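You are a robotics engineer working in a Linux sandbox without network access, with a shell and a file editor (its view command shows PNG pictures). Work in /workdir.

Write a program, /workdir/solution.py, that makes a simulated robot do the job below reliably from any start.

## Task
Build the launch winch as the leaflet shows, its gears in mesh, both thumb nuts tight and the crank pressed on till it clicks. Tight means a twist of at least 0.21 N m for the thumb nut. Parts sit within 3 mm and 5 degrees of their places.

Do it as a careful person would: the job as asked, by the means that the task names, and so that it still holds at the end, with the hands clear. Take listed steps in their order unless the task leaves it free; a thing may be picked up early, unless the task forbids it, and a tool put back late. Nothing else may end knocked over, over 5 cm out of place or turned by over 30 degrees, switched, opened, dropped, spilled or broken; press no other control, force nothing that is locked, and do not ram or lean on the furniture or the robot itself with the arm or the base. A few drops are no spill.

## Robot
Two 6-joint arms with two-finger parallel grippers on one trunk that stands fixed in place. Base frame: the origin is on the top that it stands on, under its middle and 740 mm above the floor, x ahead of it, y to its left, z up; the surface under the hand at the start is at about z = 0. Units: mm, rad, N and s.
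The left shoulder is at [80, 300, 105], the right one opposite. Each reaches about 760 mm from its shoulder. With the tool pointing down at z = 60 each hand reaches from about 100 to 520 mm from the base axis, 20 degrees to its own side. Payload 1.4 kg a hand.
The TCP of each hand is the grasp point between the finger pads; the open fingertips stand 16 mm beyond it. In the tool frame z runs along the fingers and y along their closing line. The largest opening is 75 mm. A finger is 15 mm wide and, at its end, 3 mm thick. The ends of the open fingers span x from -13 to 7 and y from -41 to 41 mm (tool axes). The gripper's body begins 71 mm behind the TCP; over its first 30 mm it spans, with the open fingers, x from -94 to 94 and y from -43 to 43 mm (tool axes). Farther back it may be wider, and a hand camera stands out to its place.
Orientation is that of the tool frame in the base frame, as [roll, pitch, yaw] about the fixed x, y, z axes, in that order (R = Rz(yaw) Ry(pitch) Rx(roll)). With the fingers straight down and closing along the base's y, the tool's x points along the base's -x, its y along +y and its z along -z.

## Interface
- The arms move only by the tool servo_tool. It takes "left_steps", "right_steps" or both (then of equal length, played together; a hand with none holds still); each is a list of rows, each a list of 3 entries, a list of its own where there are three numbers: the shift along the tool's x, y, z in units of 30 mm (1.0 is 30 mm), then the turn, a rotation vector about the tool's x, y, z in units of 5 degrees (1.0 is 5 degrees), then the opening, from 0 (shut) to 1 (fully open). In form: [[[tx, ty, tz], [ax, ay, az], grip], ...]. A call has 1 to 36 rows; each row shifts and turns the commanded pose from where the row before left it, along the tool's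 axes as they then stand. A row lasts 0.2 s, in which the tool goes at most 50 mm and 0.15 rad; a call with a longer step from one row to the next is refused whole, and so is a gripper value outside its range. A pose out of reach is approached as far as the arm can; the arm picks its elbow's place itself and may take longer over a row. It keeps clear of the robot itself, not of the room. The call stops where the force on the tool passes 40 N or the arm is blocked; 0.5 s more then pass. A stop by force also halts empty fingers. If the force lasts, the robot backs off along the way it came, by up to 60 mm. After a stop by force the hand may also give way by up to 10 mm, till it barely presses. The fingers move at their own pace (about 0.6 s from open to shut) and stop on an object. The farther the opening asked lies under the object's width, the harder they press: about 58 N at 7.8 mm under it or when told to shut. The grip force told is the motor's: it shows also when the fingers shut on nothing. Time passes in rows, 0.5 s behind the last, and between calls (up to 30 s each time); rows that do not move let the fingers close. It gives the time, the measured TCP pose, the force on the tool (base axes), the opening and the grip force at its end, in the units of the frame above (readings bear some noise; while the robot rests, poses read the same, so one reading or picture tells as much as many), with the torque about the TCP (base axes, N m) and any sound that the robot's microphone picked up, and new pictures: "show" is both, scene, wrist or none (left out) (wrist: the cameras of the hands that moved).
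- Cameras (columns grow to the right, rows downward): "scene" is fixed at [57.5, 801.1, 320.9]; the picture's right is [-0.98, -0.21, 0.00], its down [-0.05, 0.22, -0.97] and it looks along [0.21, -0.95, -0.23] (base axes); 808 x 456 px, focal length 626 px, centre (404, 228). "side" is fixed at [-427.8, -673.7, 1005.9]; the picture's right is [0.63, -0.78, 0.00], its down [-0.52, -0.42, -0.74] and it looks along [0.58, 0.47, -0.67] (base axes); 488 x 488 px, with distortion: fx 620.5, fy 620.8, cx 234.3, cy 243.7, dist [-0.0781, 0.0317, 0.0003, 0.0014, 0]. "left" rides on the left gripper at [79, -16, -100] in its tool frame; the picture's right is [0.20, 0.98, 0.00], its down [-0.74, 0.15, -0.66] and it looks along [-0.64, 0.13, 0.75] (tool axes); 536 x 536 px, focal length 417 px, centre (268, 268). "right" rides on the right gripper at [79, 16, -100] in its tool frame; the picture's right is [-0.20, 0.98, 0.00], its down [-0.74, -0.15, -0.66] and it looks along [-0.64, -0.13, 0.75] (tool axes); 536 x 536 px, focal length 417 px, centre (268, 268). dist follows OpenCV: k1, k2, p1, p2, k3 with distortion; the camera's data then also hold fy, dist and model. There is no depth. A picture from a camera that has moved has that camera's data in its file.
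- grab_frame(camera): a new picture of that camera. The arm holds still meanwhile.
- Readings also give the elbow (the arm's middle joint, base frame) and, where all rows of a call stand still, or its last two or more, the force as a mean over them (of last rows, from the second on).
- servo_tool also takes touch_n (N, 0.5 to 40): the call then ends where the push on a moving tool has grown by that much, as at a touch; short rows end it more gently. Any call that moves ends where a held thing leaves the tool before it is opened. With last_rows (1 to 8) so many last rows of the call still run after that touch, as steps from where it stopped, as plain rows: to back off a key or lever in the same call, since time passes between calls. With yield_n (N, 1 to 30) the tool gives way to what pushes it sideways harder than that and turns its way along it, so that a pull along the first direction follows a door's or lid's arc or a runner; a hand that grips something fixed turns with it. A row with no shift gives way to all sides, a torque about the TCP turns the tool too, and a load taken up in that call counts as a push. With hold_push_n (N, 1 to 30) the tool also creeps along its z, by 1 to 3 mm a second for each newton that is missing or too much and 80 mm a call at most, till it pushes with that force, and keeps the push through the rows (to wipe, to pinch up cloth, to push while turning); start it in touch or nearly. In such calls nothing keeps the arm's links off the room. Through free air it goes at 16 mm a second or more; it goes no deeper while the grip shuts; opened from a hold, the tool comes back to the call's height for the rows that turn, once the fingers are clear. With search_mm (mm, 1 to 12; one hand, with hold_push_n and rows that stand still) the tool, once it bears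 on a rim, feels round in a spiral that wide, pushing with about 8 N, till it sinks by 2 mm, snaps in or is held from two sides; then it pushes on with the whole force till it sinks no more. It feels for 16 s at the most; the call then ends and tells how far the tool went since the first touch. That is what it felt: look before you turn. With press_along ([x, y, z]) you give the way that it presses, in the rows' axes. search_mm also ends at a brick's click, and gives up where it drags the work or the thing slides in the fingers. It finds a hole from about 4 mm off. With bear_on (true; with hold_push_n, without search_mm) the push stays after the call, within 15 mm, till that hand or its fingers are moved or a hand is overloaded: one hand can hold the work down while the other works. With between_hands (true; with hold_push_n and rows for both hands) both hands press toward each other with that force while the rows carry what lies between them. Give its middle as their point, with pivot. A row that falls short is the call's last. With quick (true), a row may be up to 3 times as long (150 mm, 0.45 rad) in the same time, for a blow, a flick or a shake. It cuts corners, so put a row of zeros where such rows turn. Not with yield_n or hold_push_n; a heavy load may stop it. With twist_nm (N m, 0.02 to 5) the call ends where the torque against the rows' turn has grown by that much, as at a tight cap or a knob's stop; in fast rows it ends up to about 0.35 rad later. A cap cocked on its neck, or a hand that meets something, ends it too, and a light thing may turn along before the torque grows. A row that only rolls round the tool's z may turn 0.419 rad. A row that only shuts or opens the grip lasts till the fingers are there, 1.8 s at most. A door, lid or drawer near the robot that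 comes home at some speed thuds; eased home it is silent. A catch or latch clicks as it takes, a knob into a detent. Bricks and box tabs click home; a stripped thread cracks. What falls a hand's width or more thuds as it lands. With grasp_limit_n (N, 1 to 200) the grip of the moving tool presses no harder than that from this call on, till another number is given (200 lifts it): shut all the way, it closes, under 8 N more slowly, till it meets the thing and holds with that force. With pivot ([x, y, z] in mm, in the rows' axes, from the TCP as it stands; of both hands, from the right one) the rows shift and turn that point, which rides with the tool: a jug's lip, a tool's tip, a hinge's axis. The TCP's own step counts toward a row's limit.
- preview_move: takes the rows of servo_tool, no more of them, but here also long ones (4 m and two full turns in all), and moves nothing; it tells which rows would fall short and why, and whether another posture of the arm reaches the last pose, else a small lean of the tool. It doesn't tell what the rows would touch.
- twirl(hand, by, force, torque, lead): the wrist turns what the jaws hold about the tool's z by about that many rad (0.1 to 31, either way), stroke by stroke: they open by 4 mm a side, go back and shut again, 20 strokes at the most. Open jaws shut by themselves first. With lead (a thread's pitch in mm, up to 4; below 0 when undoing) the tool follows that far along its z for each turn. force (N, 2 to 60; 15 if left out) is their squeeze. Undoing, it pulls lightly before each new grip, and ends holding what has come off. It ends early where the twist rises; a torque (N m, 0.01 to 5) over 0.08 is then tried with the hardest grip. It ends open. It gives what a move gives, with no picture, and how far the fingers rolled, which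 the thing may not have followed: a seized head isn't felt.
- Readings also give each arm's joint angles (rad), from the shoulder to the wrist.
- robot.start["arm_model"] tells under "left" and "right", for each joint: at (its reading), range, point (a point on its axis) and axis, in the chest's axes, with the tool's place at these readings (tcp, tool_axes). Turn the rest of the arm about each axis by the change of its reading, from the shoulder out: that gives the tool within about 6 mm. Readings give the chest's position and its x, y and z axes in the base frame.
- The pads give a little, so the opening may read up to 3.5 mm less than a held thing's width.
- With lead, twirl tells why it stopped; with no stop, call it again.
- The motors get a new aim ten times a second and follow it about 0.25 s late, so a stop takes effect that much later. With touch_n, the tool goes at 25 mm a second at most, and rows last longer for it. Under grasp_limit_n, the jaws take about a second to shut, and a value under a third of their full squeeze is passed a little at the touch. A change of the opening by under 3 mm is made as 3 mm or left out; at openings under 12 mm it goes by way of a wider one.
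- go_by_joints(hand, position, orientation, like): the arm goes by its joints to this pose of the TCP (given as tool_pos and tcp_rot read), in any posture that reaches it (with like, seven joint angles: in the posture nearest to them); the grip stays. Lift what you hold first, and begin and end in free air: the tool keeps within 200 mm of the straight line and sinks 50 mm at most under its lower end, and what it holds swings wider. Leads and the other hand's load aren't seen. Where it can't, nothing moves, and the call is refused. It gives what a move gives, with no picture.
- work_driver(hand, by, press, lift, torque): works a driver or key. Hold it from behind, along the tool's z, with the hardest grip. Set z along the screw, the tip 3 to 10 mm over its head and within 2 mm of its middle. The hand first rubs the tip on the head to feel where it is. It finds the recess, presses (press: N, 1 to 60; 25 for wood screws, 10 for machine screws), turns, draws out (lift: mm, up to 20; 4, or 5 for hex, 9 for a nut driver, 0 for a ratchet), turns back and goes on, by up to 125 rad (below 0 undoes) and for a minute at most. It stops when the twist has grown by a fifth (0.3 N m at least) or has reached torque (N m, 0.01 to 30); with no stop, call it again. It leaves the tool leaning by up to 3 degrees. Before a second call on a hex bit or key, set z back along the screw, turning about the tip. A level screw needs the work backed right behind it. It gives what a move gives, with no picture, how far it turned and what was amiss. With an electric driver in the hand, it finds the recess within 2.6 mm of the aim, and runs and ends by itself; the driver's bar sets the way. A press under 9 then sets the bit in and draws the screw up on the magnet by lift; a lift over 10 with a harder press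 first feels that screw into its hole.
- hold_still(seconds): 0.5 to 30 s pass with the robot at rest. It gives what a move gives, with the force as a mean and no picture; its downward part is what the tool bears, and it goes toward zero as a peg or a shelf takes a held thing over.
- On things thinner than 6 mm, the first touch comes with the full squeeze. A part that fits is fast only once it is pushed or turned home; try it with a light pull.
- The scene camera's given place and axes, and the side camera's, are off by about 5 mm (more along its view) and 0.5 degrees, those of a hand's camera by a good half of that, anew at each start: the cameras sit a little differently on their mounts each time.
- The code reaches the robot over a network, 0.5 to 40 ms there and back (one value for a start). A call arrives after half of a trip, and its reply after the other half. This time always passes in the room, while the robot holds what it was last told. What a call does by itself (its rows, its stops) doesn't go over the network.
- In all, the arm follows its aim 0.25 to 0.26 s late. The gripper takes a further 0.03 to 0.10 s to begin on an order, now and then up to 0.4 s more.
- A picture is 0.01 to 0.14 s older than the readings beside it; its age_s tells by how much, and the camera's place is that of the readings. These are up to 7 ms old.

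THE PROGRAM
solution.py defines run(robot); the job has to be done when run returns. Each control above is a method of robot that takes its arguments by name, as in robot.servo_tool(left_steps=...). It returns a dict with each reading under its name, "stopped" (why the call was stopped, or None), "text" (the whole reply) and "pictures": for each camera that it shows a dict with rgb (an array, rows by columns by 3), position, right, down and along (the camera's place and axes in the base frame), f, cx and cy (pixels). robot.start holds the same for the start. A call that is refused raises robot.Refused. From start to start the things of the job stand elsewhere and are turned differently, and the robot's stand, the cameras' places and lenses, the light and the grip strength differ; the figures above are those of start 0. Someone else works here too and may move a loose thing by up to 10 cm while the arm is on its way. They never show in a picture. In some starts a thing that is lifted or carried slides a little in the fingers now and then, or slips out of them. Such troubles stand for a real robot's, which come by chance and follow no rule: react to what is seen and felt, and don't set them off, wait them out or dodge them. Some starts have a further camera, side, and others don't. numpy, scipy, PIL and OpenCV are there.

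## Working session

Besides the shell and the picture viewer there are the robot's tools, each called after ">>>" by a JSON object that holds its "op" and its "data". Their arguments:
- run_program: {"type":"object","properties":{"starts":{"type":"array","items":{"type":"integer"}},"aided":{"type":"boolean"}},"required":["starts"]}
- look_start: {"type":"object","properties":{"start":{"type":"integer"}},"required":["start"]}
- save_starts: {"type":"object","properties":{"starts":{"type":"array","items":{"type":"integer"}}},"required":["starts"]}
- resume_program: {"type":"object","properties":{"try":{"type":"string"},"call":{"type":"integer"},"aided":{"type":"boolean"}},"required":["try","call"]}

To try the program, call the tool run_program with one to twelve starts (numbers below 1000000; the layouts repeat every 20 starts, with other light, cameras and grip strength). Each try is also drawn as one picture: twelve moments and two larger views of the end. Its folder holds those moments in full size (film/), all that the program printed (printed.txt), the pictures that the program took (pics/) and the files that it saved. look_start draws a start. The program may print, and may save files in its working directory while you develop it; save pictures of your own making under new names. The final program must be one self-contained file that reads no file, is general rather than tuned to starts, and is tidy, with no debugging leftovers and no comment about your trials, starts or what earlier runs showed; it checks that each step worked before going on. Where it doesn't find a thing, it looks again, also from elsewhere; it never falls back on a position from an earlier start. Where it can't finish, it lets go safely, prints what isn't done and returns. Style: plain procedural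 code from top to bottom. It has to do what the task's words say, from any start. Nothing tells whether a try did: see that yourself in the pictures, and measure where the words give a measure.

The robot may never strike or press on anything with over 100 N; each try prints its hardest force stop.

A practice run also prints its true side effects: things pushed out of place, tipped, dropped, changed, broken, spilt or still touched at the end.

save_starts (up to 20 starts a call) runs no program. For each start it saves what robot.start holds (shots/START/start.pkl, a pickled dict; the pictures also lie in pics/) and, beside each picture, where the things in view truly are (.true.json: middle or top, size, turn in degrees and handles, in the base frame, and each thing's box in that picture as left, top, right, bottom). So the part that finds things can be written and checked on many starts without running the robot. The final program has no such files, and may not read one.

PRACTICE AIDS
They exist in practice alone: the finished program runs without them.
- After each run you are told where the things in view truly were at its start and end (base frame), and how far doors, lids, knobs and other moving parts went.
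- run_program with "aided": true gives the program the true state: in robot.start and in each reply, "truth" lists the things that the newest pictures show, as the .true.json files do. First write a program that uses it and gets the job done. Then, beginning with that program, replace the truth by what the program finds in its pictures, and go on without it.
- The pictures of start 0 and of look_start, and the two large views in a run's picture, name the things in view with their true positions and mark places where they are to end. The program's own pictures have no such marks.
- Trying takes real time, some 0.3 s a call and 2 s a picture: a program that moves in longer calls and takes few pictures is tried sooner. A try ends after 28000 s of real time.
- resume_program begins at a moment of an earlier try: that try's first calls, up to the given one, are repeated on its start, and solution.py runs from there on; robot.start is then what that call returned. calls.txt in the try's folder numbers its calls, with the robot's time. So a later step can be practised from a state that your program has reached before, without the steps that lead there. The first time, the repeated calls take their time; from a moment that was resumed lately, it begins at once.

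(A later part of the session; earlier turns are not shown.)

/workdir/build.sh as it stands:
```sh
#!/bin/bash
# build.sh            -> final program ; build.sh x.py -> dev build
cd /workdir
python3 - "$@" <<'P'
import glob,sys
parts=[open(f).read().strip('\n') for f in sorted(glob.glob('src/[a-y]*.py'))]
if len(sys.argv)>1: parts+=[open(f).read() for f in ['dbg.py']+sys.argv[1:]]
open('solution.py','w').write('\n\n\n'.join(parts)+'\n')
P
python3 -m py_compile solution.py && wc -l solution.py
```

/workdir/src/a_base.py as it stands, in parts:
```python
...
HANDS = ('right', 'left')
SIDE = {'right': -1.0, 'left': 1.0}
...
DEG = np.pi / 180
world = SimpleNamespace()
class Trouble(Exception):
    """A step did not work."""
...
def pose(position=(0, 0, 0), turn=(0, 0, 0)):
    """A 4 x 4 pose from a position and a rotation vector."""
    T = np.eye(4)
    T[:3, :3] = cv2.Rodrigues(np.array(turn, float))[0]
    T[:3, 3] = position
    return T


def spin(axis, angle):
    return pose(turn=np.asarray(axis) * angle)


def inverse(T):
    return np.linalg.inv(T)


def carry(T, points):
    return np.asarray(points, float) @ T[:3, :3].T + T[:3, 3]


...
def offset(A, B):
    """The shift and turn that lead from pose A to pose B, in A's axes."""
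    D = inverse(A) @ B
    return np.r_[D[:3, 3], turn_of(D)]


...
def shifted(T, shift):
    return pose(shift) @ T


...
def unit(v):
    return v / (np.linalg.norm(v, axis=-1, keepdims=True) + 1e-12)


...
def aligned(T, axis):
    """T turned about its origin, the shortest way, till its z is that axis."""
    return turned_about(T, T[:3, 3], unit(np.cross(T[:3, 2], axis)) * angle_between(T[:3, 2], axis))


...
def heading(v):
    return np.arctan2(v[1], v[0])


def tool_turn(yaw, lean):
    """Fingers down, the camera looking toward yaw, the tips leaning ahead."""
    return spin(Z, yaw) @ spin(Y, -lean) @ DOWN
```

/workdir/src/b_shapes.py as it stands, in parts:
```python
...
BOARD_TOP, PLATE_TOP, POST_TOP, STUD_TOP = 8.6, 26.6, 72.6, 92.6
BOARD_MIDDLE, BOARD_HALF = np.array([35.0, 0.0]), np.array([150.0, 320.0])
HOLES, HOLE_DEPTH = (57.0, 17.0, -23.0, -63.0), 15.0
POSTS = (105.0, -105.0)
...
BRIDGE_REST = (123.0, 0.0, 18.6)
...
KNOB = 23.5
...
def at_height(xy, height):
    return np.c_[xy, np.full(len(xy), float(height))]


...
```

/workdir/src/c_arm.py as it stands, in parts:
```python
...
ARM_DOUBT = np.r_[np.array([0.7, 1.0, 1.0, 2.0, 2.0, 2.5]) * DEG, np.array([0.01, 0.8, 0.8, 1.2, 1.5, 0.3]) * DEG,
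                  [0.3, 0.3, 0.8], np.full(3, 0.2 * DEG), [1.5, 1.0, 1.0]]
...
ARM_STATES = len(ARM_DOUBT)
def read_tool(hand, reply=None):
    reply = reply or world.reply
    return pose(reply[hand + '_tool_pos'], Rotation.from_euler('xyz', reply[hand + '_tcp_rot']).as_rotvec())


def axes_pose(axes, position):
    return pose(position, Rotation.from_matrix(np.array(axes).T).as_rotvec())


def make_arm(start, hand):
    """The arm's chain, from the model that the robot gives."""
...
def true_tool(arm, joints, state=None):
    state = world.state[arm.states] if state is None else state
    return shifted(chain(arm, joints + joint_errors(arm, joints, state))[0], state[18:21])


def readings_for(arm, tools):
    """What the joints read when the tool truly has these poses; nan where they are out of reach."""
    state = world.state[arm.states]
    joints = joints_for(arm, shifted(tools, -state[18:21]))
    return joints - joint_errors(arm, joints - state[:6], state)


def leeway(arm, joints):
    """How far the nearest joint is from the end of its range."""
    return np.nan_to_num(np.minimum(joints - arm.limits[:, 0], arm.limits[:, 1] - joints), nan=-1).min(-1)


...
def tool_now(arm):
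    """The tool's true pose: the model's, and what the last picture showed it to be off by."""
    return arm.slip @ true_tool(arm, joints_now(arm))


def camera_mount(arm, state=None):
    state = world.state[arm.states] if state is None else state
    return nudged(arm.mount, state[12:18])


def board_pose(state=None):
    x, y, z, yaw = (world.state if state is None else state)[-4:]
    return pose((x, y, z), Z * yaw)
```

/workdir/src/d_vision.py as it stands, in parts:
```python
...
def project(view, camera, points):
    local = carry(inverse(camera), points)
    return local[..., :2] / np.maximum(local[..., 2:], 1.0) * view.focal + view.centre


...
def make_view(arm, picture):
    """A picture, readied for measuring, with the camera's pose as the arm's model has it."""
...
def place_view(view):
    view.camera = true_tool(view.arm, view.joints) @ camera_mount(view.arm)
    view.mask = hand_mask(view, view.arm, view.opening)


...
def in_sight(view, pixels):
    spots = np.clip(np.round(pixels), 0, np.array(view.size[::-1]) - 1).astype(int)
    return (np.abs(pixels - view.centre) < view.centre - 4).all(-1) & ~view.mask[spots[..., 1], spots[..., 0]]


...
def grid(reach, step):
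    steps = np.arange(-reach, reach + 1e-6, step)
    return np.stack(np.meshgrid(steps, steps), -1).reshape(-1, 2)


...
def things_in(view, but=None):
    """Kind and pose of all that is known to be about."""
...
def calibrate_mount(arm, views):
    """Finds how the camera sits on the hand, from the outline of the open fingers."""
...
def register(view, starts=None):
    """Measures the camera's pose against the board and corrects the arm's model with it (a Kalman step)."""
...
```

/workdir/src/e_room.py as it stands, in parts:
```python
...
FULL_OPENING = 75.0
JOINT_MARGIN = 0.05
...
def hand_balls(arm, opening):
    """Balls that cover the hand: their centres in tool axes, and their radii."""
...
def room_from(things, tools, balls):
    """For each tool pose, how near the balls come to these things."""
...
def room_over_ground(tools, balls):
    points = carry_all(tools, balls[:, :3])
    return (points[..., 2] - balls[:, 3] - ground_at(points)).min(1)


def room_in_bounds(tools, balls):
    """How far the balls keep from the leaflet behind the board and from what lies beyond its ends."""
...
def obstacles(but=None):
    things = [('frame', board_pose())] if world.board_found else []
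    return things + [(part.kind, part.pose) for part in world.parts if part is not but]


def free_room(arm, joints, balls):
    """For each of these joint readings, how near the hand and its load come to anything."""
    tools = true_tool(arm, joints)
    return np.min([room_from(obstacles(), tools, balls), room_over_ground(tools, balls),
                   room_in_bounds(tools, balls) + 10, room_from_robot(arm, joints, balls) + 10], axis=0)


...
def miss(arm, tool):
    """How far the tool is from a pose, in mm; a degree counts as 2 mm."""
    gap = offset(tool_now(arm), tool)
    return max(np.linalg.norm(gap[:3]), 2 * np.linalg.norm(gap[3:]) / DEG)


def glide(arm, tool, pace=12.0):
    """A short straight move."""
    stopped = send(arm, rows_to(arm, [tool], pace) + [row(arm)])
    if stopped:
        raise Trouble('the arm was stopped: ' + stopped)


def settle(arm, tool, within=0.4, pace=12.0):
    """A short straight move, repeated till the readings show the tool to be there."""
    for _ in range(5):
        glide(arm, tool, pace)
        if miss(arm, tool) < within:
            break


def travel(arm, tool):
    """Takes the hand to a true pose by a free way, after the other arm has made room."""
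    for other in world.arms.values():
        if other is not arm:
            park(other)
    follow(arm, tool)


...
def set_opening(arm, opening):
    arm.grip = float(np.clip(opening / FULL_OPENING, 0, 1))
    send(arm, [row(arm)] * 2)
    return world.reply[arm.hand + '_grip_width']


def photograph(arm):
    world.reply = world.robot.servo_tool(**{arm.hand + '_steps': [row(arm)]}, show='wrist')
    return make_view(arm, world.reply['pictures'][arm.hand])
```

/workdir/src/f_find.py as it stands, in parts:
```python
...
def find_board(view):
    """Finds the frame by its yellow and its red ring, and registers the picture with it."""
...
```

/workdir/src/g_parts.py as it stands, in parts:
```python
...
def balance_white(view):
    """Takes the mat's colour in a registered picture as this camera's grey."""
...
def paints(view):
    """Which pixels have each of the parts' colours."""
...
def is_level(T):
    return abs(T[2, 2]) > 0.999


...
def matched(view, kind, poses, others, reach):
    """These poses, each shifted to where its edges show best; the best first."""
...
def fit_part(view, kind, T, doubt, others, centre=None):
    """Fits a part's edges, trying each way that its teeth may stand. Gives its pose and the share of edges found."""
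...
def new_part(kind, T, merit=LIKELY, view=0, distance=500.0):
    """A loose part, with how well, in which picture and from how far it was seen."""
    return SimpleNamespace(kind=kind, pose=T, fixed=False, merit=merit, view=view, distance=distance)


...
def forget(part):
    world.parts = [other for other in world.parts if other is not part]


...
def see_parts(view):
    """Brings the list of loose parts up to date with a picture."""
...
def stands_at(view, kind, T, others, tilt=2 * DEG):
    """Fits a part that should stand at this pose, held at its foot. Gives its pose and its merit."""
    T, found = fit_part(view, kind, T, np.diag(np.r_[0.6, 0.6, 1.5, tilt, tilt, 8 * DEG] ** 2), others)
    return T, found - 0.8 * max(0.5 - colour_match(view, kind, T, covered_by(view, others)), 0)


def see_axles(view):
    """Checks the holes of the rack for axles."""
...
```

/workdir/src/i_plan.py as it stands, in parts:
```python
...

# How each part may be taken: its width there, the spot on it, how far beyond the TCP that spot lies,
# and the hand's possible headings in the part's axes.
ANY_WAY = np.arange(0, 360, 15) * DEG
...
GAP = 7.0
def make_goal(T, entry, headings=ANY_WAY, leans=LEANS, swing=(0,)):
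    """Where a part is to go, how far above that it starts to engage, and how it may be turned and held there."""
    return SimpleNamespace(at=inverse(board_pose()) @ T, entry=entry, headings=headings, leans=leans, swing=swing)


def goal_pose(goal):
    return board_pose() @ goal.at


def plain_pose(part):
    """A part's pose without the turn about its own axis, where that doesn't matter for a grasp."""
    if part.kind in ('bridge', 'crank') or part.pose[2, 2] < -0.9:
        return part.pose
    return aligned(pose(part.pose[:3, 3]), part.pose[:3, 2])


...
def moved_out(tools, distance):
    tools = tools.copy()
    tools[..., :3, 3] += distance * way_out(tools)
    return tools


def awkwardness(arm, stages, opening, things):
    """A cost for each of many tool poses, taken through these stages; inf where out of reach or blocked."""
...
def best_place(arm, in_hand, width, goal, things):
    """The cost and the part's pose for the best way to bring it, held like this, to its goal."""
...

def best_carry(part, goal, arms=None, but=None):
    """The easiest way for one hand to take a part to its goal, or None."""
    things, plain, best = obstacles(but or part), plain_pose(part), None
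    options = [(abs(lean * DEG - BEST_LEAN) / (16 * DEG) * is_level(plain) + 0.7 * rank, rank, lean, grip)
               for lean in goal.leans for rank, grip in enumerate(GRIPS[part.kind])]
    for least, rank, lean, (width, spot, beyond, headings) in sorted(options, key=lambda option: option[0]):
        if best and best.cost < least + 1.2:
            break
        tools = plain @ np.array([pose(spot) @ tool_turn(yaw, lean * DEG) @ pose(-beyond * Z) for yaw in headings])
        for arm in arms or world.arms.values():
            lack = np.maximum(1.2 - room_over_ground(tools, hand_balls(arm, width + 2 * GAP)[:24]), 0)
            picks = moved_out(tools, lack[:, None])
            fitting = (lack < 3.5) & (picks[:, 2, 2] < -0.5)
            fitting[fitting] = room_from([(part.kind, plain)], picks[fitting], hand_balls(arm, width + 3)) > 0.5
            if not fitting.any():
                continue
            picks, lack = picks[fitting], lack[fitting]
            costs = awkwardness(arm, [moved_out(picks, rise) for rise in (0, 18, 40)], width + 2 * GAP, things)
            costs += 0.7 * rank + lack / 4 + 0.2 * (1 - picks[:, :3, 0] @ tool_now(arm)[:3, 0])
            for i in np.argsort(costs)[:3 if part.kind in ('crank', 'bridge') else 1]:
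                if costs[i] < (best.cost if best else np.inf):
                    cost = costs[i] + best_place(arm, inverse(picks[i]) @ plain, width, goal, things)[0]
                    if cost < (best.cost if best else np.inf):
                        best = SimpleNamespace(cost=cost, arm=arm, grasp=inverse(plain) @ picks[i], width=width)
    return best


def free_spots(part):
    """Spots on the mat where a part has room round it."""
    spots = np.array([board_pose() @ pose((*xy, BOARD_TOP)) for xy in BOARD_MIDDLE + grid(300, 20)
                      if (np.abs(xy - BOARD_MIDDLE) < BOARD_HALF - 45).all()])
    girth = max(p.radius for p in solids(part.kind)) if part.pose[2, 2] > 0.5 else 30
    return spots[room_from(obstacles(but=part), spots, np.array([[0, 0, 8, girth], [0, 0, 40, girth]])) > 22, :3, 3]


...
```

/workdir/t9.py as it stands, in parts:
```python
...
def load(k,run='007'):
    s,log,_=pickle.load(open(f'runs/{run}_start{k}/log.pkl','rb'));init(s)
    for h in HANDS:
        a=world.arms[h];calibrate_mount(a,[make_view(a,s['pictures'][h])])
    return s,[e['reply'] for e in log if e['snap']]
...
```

```bash
cd /workdir && export OMP_NUM_THREADS=1 && python3 - <<'E'
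s=open('src/i_plan.py').read()
old=s[s.index("# How each part may be taken"):s.index("GAP = ")]
s=s.replace(old,'''ANY_WAY, LENGTHWISE = np.arange(0, 360, 15) * DEG, np.array([0, 180]) * DEG


def grip(width, height, beyond, at=0.0, turn=(0, 0, 0), headings=ANY_WAY):
    """A place to hold a part by: its width, its axes in the part's, and how far beyond the TCP it lies."""
    return SimpleNamespace(width=width, frame=pose((at, 0, height), turn), beyond=beyond, headings=headings)


GRIPS = {
    'axle': [grip(10, 52, 5), grip(10, 60, 11)],
    'pinion': [grip(15.8, 50, 5), grip(10, 75, 11)],
    'short spacer': [grip(18, 5.5, 11.5)],
    'tall spacer': [grip(18, 11, 8)],
    'blue gear': [grip(16, 33, 5), grip(16, 38, 9)],
    'green gear': [grip(16, 28, 7.5), grip(16, 31, 10)],
    'drum': [grip(38.2, 25.6, 7), grip(38.2, 25.6, 10)],
    'bridge': [grip(26, 4, beyond, turn=Z * np.pi / 2, headings=LENGTHWISE) for beyond in (8, 11)],
    'nut': [grip(27, 9.4, 9.5)],
    'crank': [grip(12.8, 30, 11, KNOB), grip(21, 12, 8, headings=LENGTHWISE),
              *[grip(17.6, 9, 9, turn=X * side * np.pi / 2, headings=LENGTHWISE) for side in (1, -1)]],
}
LEANS, BEST_LEAN = range(-128, 129, 8), 8 * DEG
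''')
old=s[s.index("def best_carry"):s.index("def free_spots")]
s=s.replace(old,'''def best_carry(part, goal, arms=None, but=None):
    """The easiest way for one hand to take a part to its goal, or None."""
    things, plain, best = obstacles(but or part), plain_pose(part), None
    options = [(abs(lean * DEG - BEST_LEAN) / (16 * DEG) * is_level(plain) + 0.6 * min(rank, 1), rank, lean, hold)
               for lean in goal.leans for rank, hold in enumerate(GRIPS[part.kind])]
    for least, rank, lean, hold in sorted(options, key=lambda option: option[0]):
        if best and best.cost < least + 1.2:
            break
        tools = plain @ hold.frame @ np.array([tool_turn(yaw, lean * DEG) for yaw in hold.headings]) @ pose(-hold.beyond * Z)
        tools = tools[(tools[:, 2, 2] < -0.5) & (np.abs(tools[:, 2, 1]) < 0.5)]
        for arm in (arms or world.arms.values()) if len(tools) else ():
            lack = np.maximum(1.2 - room_over_ground(tools, hand_balls(arm, hold.width + 2 * GAP)[:24]), 0)
            picks = moved_out(tools, lack[:, None])
            fitting = (lack < 3.5) & (room_from([(part.kind, plain)], picks, hand_balls(arm, hold.width + 3)) > 0.5)
            if not fitting.any():
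                continue
            picks, lack = picks[fitting], lack[fitting]
            costs = awkwardness(arm, [moved_out(picks, rise) for rise in (0, 18, 40)], hold.width + 2 * GAP, things)
            costs += 0.6 * min(rank, 1) + lack / 4 + 0.2 * (1 - picks[:, :3, 0] @ tool_now(arm)[:3, 0])
            for i in np.argsort(costs)[:3 if part.kind in ('crank', 'bridge') else 1]:
                if costs[i] < (best.cost if best else np.inf):
                    cost = costs[i] + best_place(arm, inverse(picks[i]) @ plain, hold.width, goal, things)[0]
                    if cost < (best.cost if best else np.inf):
                        best = SimpleNamespace(cost=cost, arm=arm, grasp=inverse(plain) @ picks[i], hold=hold)
    return best


''')
open('src/i_plan.py','w').write(s)
E
cat > src/j_hands.py <<'E'
# ---------------------------------------------------------------- taking hold

def centred(in_hand, hold):
    """The axes of the held spot once the fingers have shut on it, and the part's pose in the hand then."""
    T = in_hand @ hold.frame
    T = aligned(T, unit(T[:3, 2] * [1, 0, 1]))
    T[1, 3] = 0
    spot = axes_pose([np.cross(Y, T[:3, 2]), Y, T[:3, 2]], T[:3, 3])
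    if hold.flat:
        T = spot @ spin(Z, np.pi * (T[1, 1] < 0))
    return spot, T @ inverse(hold.frame)


def doubt_about(spot, T, spread):
    """The covariance, in a pose's own axes, for shifts and turns of this spread in another spot's axes."""
    M = inverse(T) @ spot
    A = np.kron(np.eye(2), M[:3, :3])
    A[:3, 3:] = np.cross(M[:3, 3], M[:3, :3].T).T
    return A @ np.diag(np.square(spread)) @ A.T


def measure_held(view):
    """Fits the held part in the picture; looks farther afield if it has slid in the fingers."""
    held = view.arm.held
    tool, others = view.camera @ inverse(camera_mount(view.arm)), things_in(view, but=held)
    yaw = 0.4 if held.hold.flat else 5

    def fit(start, centre, slide, turn):
        spot, centre = centred(centre, held.hold)
        doubt = doubt_about(spot, centre, (slide, 0.3, slide, 0.4 * DEG, turn * DEG, yaw * DEG))
        T, found = fit_part(view, held.kind, tool @ start, doubt, others, tool @ centre)
        return found, inverse(tool) @ T

    found, T = fit(held.pose, held.taken, 1.0, 1.5)
    if found < max(0.75, held.found - 0.1):
        spot = centred(held.pose, held.hold)[0]
        turned = [tool @ spot @ spin(Y, angle * DEG) @ inverse(spot) @ held.pose for angle in range(-24, 25, 4)]
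        starts = [centred(inverse(tool) @ start, held.hold)[1] for start in matched(view, held.kind, turned, others, 36)[:3]]
        slid = max([fit(start, start, 4.0, 6.0) for start in starts] + [(0, T)], key=lambda each: each[0])
        if slid[0] > max(found + 0.1, 0.55):
            found, T = slid
            held.taken = T
    held.found = found
    if found > 0.45:
        held.pose = T


def look(arm, about=True):
    """Takes a picture and brings what is known of the arm, its load and (if asked) the loose parts up to date."""
    view = photograph(arm)
    if arm.held:
        measure_held(view)
    view.registered = world.board_found and register(view) > 0 or arm.grey is None and find_board(view)
    arm.slip = view.camera @ inverse(true_tool(arm, view.joints) @ camera_mount(arm))
    if view.registered:
        balance_white(view)
    if arm.grey is not None:
        view.paints = paints(view)
        if about:
            see_parts(view)
            see_axles(view)
    return view


def holding(arm):
    """Whether the fingers are still as far apart as the part is wide."""
    return -4.5 < world.reply[arm.hand + '_grip_width'] - arm.held.hold.width < 2.5


def held_pose(arm):
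    return tool_now(arm) @ arm.held.pose


def pick_up(part, goal, plan):
    """Takes a part by the planned grasp, after a close look, and lifts it clear."""
    arm, kind = plan.arm, part.kind
    for _ in range(3):
        arm.grip = (plan.hold.width + 2 * GAP) / FULL_OPENING
        hover = moved_out(plain_pose(part) @ plan.grasp, 40)
        travel(arm, hover)
        view = look(arm)
        if part.view != view.number or part.kind != kind:
            forget(part) if part.kind == kind else None
            raise Trouble(f'the {kind} is not where it was')
        plan = best_carry(part, goal, [arm])
        if plan is None:
            raise Trouble(f'the {kind} cannot be taken as it lies')
        tool = plain_pose(part) @ plan.grasp
        if miss(arm, moved_out(tool, 40)) < 20:
            break
    else:
        raise Trouble(f'the {kind} does not hold still')
    arm.grip = (plan.hold.width + 2 * GAP) / FULL_OPENING
    glide(arm, moved_out(tool, 30))
    glide(arm, moved_out(tool, 6))
    settle(arm, tool, 0.8)
    in_hand = centred(inverse(tool_now(arm)) @ part.pose, plan.hold)[1]
    arm.held = SimpleNamespace(kind=kind, pose=in_hand, taken=in_hand, hold=plan.hold, found=0.0)
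    forget(part)
    set_opening(arm, 0)
    if holding(arm):
        look(arm, about=False)
        glide(arm, moved_out(tool_now(arm), 18), 6)
        glide(arm, moved_out(tool_now(arm), 22))
    if not holding(arm):
        raise Trouble(f'the {kind} is not in the fingers')


def let_go(arm, rise):
    """Opens the fingers and lifts the hand clear; the part is taken to be where it was held."""
    part = new_part(arm.held.kind, held_pose(arm))
    set_opening(arm, arm.held.hold.width + GAP)
    arm.held = None
    world.parts.append(part)
    glide(arm, moved_out(tool_now(arm), rise))
    return part
E
python3 - <<'E'
s=open('/workdir/src/i_plan.py').read()
s=s.replace("def grip(width, height, beyond, at=0.0, turn=(0, 0, 0), headings=ANY_WAY):","def grip(width, height, beyond, at=0.0, turn=None, headings=ANY_WAY):")
s=s.replace('''    return SimpleNamespace(width=width, frame=pose((at, 0, height), turn), beyond=beyond, headings=headings)''','''    return SimpleNamespace(width=width, frame=pose((at, 0, height), 0 * Z if turn is None else turn), beyond=beyond,
                           headings=headings, flat=turn is not None)''')
open('/workdir/src/i_plan.py','w').write(s)
E
cat > src/h_search.py <<'E'
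# ---------------------------------------------------------------- looking about

def outlooks(arm):
    """High poses from which the hand's camera overlooks the table."""
    tools = []
    for swing in SIDE[arm.hand] * np.arange(-100, 41, 20) * DEG:
        for radius, height, lean in ((230, 180, 0), (260, 210, 15), (330, 145, 0), (370, 175, 15), (450, 140, 20)):
            spot = arm.points[0] * [1, 1, 0] + (radius * np.cos(swing), radius * np.sin(swing), height)
            tools += [pose(spot) @ tool_turn(swing, lean * DEG) @ spin(Z, roll * DEG) for roll in (-105, -70, -35, 0, 35, 70, 105)]
    tools = np.array(tools)
    joints = readings_for(arm, tools)
    fitting = leeway(arm, joints) > JOINT_MARGIN
    return tools[fitting][free_room(arm, joints[fitting], hand_balls(arm, FULL_OPENING)) > 25]


def spots_in_sight(view, camera, spots, far=400):
    """Which of these spots on the table the camera shows near enough, with room round them."""
    away = spots - camera[:3, 3]
    seen = (np.linalg.norm(away, axis=1) < far) & (unit(away)[:, 2] < -0.45) & (away @ camera[:3, 2] > 50)
    for shift in ((18, 18, 0), (18, -18, 0), (-18, 18, 0), (-18, -18, 0), (0, 0, 40)):
        seen &= in_sight(view, project(view, camera, spots + shift))
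    return seen


def best_outlook(spots, weights, arms):
    """The arm and the pose that show most of the weighted spots, for little travel."""
    options = []
    for arm in arms:
        now = tool_now(arm)
        for tool in outlooks(arm):
            camera = tool @ camera_mount(arm)
            nearness = 1.4 - np.linalg.norm(spots - camera[:3, 3], axis=1) / 500
            shown = (weights * nearness)[spots_in_sight(arm.lens, camera, spots)].sum()
            way = np.linalg.norm(tool[:3, 3] - now[:3, 3]) + 150 * np.linalg.norm(offset(now, tool)[3:]) + 300 * arm.parked
            options.append((shown / (1 + way / 1500), arm, tool))
    return max(options, key=lambda option: option[0])[1:]


def look_over(spots, weights, arms=None):
    """Takes the picture that shows most of the weighted spots, and lowers the weights of those it shows."""
    arm, tool = best_outlook(spots, weights, arms or world.arms.values())
    weights[spots_in_sight(arm.lens, tool @ camera_mount(arm), spots)] *= 0.08
    arm.grip = 1.0
    travel(arm, tool)
    return look(arm)


def table_spots():
    """Spots on the table where a part may lie."""
    spots = at_height(grid(700, 20), 10)
    spots = spots[(spots[:, 0] > -30) & (spots[:, 0] < 560)]
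    if world.board_found:
        spots = spots[room_in_bounds(np.array([pose(spot) for spot in spots]), np.zeros((1, 4))) > -10]
    return spots


def get_bearings():
    """Finds the board, and lets each camera see the frame well so that its arm's model is corrected."""
    spots = table_spots()
    weights = np.exp(-((spots[:, 0] - 280) / 130) ** 2 - (spots[:, 1] / 400) ** 2)
    for _ in range(14):
        if not world.board_found:
            look_over(spots, weights)
    if not world.board_found:
        raise Trouble('the frame is not to be found')
    for arm in sorted(world.arms.values(), key=lambda arm: arm.parked):
        marks = [(0, y, PLATE_TOP) for y in (*HOLES, *HOLES[::3], *POSTS)]
        weights, good = np.ones(len(marks)), 0
        for _ in range(6):
            if good < 2:
                good += look_over(carry(board_pose(), marks), weights, [arm]).registered
                weights += 0.1 * np.random.default_rng(world.pictures).random(len(marks))


def survey():
    """Looks the board and its surroundings over, so that all that stands there is known."""
    spots = table_spots()
    margin = np.abs(carry(inverse(board_pose()), spots)[:, :2] - BOARD_MIDDLE) - BOARD_HALF
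    weights = np.exp(-(np.maximum(margin.max(1), 0) / 90) ** 2)
    for _ in range(10):
        if weights.mean() > 0.09:
            look_over(spots, weights)
E
cat > x2.py <<'E'
def begin(robot):
    start = robot.start
    world.robot, world.reply, world.parts, world.board_found, world.pictures = robot, start, [], False, 0
    world.state = np.zeros(2 * ARM_STATES + 4); world.doubt = np.diag(np.r_[ARM_DOUBT, ARM_DOUBT, BOARD_DOUBT] ** 2)
    world.arms = {h: make_arm(start, h) for h in HANDS}
    world.farthest = max(read_tool(h)[0, 3] for h in HANDS) + 40
    for a in world.arms.values():
        v = make_view(a, start['pictures'][a.hand]); calibrate_mount(a, [v]); place_view(v)
        a.lens = SimpleNamespace(size=v.size, focal=v.focal, centre=v.centre, mask=v.mask)
def job():
    get_bearings(); mark('bearings')
    survey(); mark('survey')
    for p in world.parts: say(p.kind, round(p.merit, 2), rel(p.pose))
    for hole in HOLES[1:]:
        goal = make_goal(board_pose() @ pose((0, hole, PLATE_TOP - HOLE_DEPTH)), HOLE_DEPTH)
        part = min([p for p in world.parts if p.kind == 'axle' and not p.fixed], key=lambda p: p.pose[1, 3])
        plan = best_carry(part, goal); arm = plan.arm
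        pick_up(part, goal, plan); mark('picked')
        seat = inverse(board_pose()) @ best_place(arm, arm.held.pose, 10, goal, obstacles())[1]
        at = lambda h: shifted(board_pose() @ seat, h * Z) @ inverse(arm.held.pose)
        travel(arm, at(15 + 20)); look(arm, False)
        for h in (10, 4):
            glide(arm, at(15 + h)); look(arm, False)
        for h in (15, 12, 8, 4, 0, -2, -4):
            glide(arm, at(h), 4)
            if h in (12, 0, -4): look(arm, False)
        glide(arm, moved_out(tool_now(arm), 2), 4)
        p = let_go(arm, 45); p.fixed = True
        v = look(arm); T, m = stands_at(v, 'axle', goal_pose(goal), things_in(v, p)); say('stands', m, rel(T)); p.pose = T
        mark('axle')
E
cat > dbg.py <<'E'
# ---- dev hook
import pickle, copy, time, traceback, os
np.set_printoptions(suppress=True, linewidth=200, precision=2)
class Logger:
    def __init__(s, robot):
        s.robot = robot; s.start = robot.start; s.Refused = robot.Refused; s.log = []; s.n = 0; s.marks = {}
    def __getattr__(s, name):
        f = getattr(s.robot, name)
        def g(**k):
            snap = snapshot() if k.get('show') == 'wrist' else None
            t = time.time(); r = f(**k); s.n += 1
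            s.log.append(dict(n=s.n, name=name, args=k, reply=r, snap=snap, real=time.time() - t))
            return r
        return g
_trace = open('trace.txt', 'w')
def say(*a): print('#%d' % world.robot.n, *a, file=_trace, flush=True)
def snapshot(): return pickle.dumps({k: v for k, v in vars(world).items() if k not in ('robot', 'reply')})
def mark(name):
    world.robot.marks[world.robot.n] = (name, snapshot()); say('MARK', name, 'clock %.0f' % world.reply['clock'])
def rel(T):
    B = inverse(board_pose()) @ T
    return '[%.1f %.1f %.1f | %.1f %.1f yaw %.1f]' % (*B[:3, 3], *(np.arcsin(B[:2, 2]) / DEG), heading(B[:3, 0]) / DEG)
def forces(arm):
    r = world.reply; return 'F%s w%.1f' % (np.round(r[arm.hand + '_contact_force'], 1), r[arm.hand + '_grip_width'])
def traced(name, after):
    f = globals()[name]
    def g(*a, **k):
        t = time.time()
        try: r = f(*a, **k)
        except Trouble as e: say('  !', name, e); raise
        after(r, time.time() - t, *a, **k); return r
    globals()[name] = g
def _look(v, t, arm, *a, **k):
    h = arm.held
    say('look', arm.hand[0], 'pic', v.number, 'reg' if v.registered else 'NOREG', 'slip', offset(true_tool(arm, v.joints), tool_now(arm))[:3],
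        *(('held %.2f' % h.found, rel(held_pose(arm)), 'inhand', offset(h.taken, h.pose) / np.r_[1, 1, 1, DEG, DEG, DEG]) if h else ('tool', rel(tool_now(arm)))), '%.1fs' % t)
def _glide(r, t, arm, tool, *a, **k):
    say('  glide err', (tool_now(arm)[:3, 3] - tool[:3, 3]), '%.1fdeg' % (np.linalg.norm(offset(tool, tool_now(arm))[3:]) / DEG), rel(held_pose(arm)) if arm.held else '', forces(arm))
traced('look', _look); traced('glide', _glide)
traced('follow', lambda r, t, arm, tool: say('follow', arm.hand[0], rel(tool), 'miss %.1f' % miss(arm, tool), forces(arm)))
traced('best_carry', lambda p, t, part, *a, **k: say('plan', part.kind, rel(part.pose), p and '%s cost %.1f lean %.0f' % (p.arm.hand, p.cost, np.arctan2(-p.grasp[2, 0], -p.grasp[2, 2]) / DEG), '%.1fs' % t) if 'but' not in k else None)
traced('set_opening', lambda r, t, arm, o: say('  opening', o, forces(arm)))
def run(robot):
    L = Logger(robot); t0 = time.time(); world.robot = L
    try:
        if 'RESUME' in globals():
            _, log, marks = pickle.load(open('/workdir/runs/%s/log.pkl' % RESUME[0], 'rb'))
            vars(world).update(pickle.loads(marks[RESUME[1]][1])); world.reply = robot.start; L.n = RESUME[1]
        else: begin(L)
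        job()
    except Exception: say(traceback.format_exc()); print(traceback.format_exc()[-300:])
    print('real %.0f calls %d clock %.0f' % (time.time() - t0, L.n, world.reply['clock']))
    pickle.dump((L.start, L.log, L.marks), open('log.pkl', 'wb'))
E
python3 - <<'E'
s=open('/workdir/src/j_hands.py').read()
s=s.replace('''    if view.registered:
        balance_white(view)
''','''    if view.registered:
        if not world.parts:
            world.parts = [new_part('bridge', board_pose() @ pose(BRIDGE_REST))]
        balance_white(view)
''')
open('/workdir/src/j_hands.py','w').write(s)
E
./build.sh x2.py; timeout 300 python3 mock.py 0 | tail; tail -5 /tmp/trace.txt
```

```text
1687 solution.py
    job()
    ~~~^^
  File "solution.py", line 1667, in job
    get_bearings(); mark('bearings')
    ~~~~~~~~~~~~^^
  File "solution.py", line 1296, in get_bearings
    raise Trouble('the frame is not to be found')
Trouble: the frame is not to be found

real 13 calls 34 clock 82tail: cannot open '/tmp/trace.txt' for reading: No such file or directory
```

>>> {"op": "run_program", "data": {"starts": [0,1,6], "aided": true}}

```text
start 0: the program ran to its end; ended at 249 s after 135 calls; force stops 0; side effects: none; picture: runs/008_start0/film.png
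truly, at the start (base frame, mm): steel axle middle [225.0, 190.0, 44.0], turned -90.0 degrees; steel axle middle [225.0, 154.0, 44.0], turned -90.0 degrees; steel axle middle [225.0, 118.0, 44.0], turned -90.0 degrees; pinion shaft middle [226.0, 253.0, 51.0], turned 113.0 degrees; short spacer middle [279.0, -307.0, 14.0], turned 7.0 degrees; double gear middle [438.0, -292.0, 32.0], turned -101.0 degrees; double gear middle [374.0, 253.0, 27.0], turned 85.0 degrees; drum gear middle [300.0, -240.0, 23.0], turned -80.0 degrees; bridge plate middle [408.0, -60.0, 23.0], turned -90.0 degrees; thumb nut middle [355.0, 77.0, 16.0], turned 159.0 degrees; thumb nut middle [407.0, -364.0, 16.0], turned -155.0 degrees; winch crank middle [430.0, 119.0, 19.0], turned -155.0 degrees; duster middle [281.0, 464.0, 18.0], its own corners [[375.0, 516.0, 5.0], [372.0, 429.0, 10.0], [190.0, 457.0, 1.0], [243.0, 550.0, 1.0]], 25% lying open; winch frame middle [285.0, -60.0, 51.0], turned -90.0 degrees; winch board middle [320.0, -60.0, 11.0], turned -90.0 degrees; teal t-shirt middle [293.0, -561.0, 32.0], its own corners (two of the hem, then the upper outer ends) [[214.0, -565.0, 1.0], [286.0, -557.0, 1.0], [342.0, -659.0, 1.0], [238.0, -484.0, 1.0]], the middle of its top edge [377.0, -583.0, 5.0], 21% lying open
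truly, at the end (base frame, mm): steel axle middle [285.0, -123.0, 48.0], turned -99.0 degrees; steel axle middle [285.0, -83.0, 48.0], turned -60.0 degrees; steel axle middle [285.0, -43.0, 48.0], turned -45.0 degrees; pinion shaft middle [226.0, 253.0, 51.0], turned 113.0 degrees; short spacer middle [279.0, -307.0, 14.0], turned 7.0 degrees; tall spacer middle [236.0, -255.0, 18.0], turned -154.0 degrees; double gear middle [438.0, -292.0, 32.0], turned -101.0 degrees; double gear middle [374.0, 253.0, 27.0], turned 85.0 degrees; drum gear middle [300.0, -240.0, 23.0], turned -80.0 degrees; bridge plate middle [408.0, -60.0, 23.0], turned -90.0 degrees; thumb nut middle [355.0, 77.0, 16.0], turned 159.0 degrees; thumb nut middle [407.0, -364.0, 16.0], turned -155.0 degrees; winch crank middle [430.0, 119.0, 19.0], turned -155.0 degrees; winch frame middle [285.0, -60.0, 51.0], turned -90.0 degrees; winch board middle [320.0, -60.0, 11.0], turned -90.0 degrees; teal t-shirt middle [293.0, -561.0, 32.0], its own corners (two of the hem, then the upper outer ends) [[214.0, -565.0, 1.0], [286.0, -557.0, 1.0], [342.0, -659.0, 1.0], [238.0, -484.0, 1.0]], the middle of its top edge [377.0, -583.0, 5.0], 21% lying open
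real 320 calls 135 clock 249

start 1: the program ran to its end; ended at 221 s after 132 calls; force stops 0; side effects: none; picture: runs/008_start1/film.png
truly, at the start (base frame, mm): steel axle middle [225.0, 90.0, 44.0], turned -90.0 degrees; steel axle middle [225.0, 54.0, 44.0], turned -90.0 degrees; steel axle middle [225.0, 18.0, 44.0], turned -90.0 degrees; pinion shaft middle [28.0, 131.0, 42.0], turned -120.0 degrees; short spacer middle [237.0, -361.0, 14.0], turned 6.0 degrees; tall spacer middle [268.0, -433.0, 18.0], turned -146.0 degrees; double gear middle [364.0, -457.0, 32.0], turned 40.0 degrees; double gear middle [319.0, 134.0, 27.0], turned 111.0 degrees; drum gear middle [379.0, -331.0, 23.0], turned 89.0 degrees; bridge plate middle [408.0, -160.0, 23.0], turned -90.0 degrees; thumb nut middle [263.0, 9.0, 16.0], turned 137.0 degrees; thumb nut middle [230.0, -446.0, 16.0], turned -90.0 degrees; winch crank middle [463.0, -18.0, 19.0], turned 121.0 degrees; duster middle [281.0, 364.0, 18.0], its own corners [[375.0, 416.0, 5.0], [372.0, 329.0, 10.0], [190.0, 357.0, 1.0], [243.0, 450.0, 1.0]], 25% lying open; winch board middle [320.0, -160.0, 11.0], turned -90.0 degrees; winch frame middle [285.0, -160.0, 51.0], turned -90.0 degrees
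truly, at the end (base frame, mm): steel axle middle [285.0, -223.0, 48.0], turned -150.0 degrees; steel axle middle [285.0, -183.0, 48.0], turned -180.0 degrees; steel axle middle [285.0, -143.0, 48.0], turned -75.0 degrees; pinion shaft middle [28.0, 131.0, 42.0], turned -120.0 degrees; short spacer middle [237.0, -361.0, 14.0], turned 6.0 degrees; tall spacer middle [268.0, -433.0, 18.0], turned -147.0 degrees; double gear middle [364.0, -457.0, 32.0], turned 39.0 degrees; double gear middle [319.0, 134.0, 27.0], turned 111.0 degrees; drum gear middle [379.0, -331.0, 23.0], turned 89.0 degrees; bridge plate middle [408.0, -160.0, 23.0], turned -90.0 degrees; thumb nut middle [263.0, 9.0, 16.0], turned 136.0 degrees; thumb nut middle [230.0, -446.0, 16.0], turned -90.0 degrees; winch crank middle [463.0, -18.0, 19.0], turned 121.0 degrees; winch frame middle [285.0, -160.0, 51.0], turned -90.0 degrees; winch board middle [320.0, -160.0, 11.0], turned -90.0 degrees; duster middle [281.0, 364.0, 18.0], its own corners [[375.0, 416.0, 5.0], [372.0, 329.0, 10.0], [190.0, 357.0, 1.0], [243.0, 450.0, 1.0]], 25% lying open
real 276 calls 132 clock 221

start 6: the program ran to its end; ended at 231 s after 116 calls; force stops 0; side effects: none; picture: runs/008_start6/film.png
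truly, at the start (base frame, mm): steel axle middle [225.0, 390.0, 44.0], turned -90.0 degrees; steel axle middle [225.0, 354.0, 44.0], turned -90.0 degrees; steel axle middle [225.0, 318.0, 44.0], turned -90.0 degrees; pinion shaft middle [117.0, 484.0, 42.0], turned -140.0 degrees; short spacer middle [215.0, -38.0, 14.0], turned -90.0 degrees; tall spacer middle [228.0, -74.0, 18.0], turned -19.0 degrees; double gear middle [383.0, -144.0, 32.0], turned 28.0 degrees; double gear middle [379.0, 410.0, 27.0], turned 103.0 degrees; drum gear middle [300.0, -40.0, 23.0], turned -80.0 degrees; bridge plate middle [408.0, 140.0, 23.0], turned -90.0 degrees; thumb nut middle [356.0, 169.0, 16.0], turned -66.0 degrees; thumb nut middle [290.0, -187.0, 12.0], turned 11.0 degrees; winch crank middle [434.0, 313.0, 19.0], turned 123.0 degrees; teal t-shirt middle [293.0, -361.0, 32.0], its own corners (two of the hem, then the upper outer ends) [[214.0, -365.0, 1.0], [286.0, -357.0, 1.0], [342.0, -459.0, 1.0], [238.0, -284.0, 1.0]], the middle of its top edge [377.0, -383.0, 5.0], 21% lying open; winch board middle [320.0, 140.0, 11.0], turned -90.0 degrees; winch frame middle [285.0, 140.0, 51.0], turned -90.0 degrees
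truly, at the end (base frame, mm): steel axle middle [306.0, 156.0, 32.0], turned 3.0 degrees; steel axle middle [284.0, 158.0, 48.0], turned 136.0 degrees; steel axle middle [285.0, 118.0, 48.0], turned -61.0 degrees; pinion shaft middle [117.0, 484.0, 42.0], turned -140.0 degrees; short spacer middle [215.0, -38.0, 14.0], turned -90.0 degrees; tall spacer middle [228.0, -74.0, 18.0], turned -19.0 degrees; double gear middle [383.0, -144.0, 32.0], turned 28.0 degrees; double gear middle [379.0, 410.0, 27.0], turned 103.0 degrees; drum gear middle [300.0, -40.0, 23.0], turned -80.0 degrees; bridge plate middle [408.0, 140.0, 23.0], turned -90.0 degrees; thumb nut middle [356.0, 169.0, 16.0], turned -66.0 degrees; thumb nut middle [290.0, -187.0, 12.0], turned 13.0 degrees; winch crank middle [433.0, 313.0, 19.0], turned 123.0 degrees; winch frame middle [285.0, 141.0, 51.0], turned -90.0 degrees; winch board middle [320.0, 140.0, 11.0], turned -90.0 degrees; teal t-shirt middle [293.0, -361.0, 32.0], its own corners (two of the hem, then the upper outer ends) [[214.0, -365.0, 1.0], [286.0, -357.0, 1.0], [342.0, -459.0, 1.0], [238.0, -284.0, 1.0]], the middle of its top edge [377.0, -383.0, 5.0], 21% lying open
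 1629, in g
    try: r = f(*a, **k)
             ~^^^^^^^^^
  File "solution.py", line 849, in follow
    raise Trouble('the arm was stopped: ' + stopped)
<run_path>.Trouble: the arm was stopped: stopped in row 14 (left hand): the held thing left the tool; the commanded pose is now the measured one

real 282 calls 116 clock 231
```

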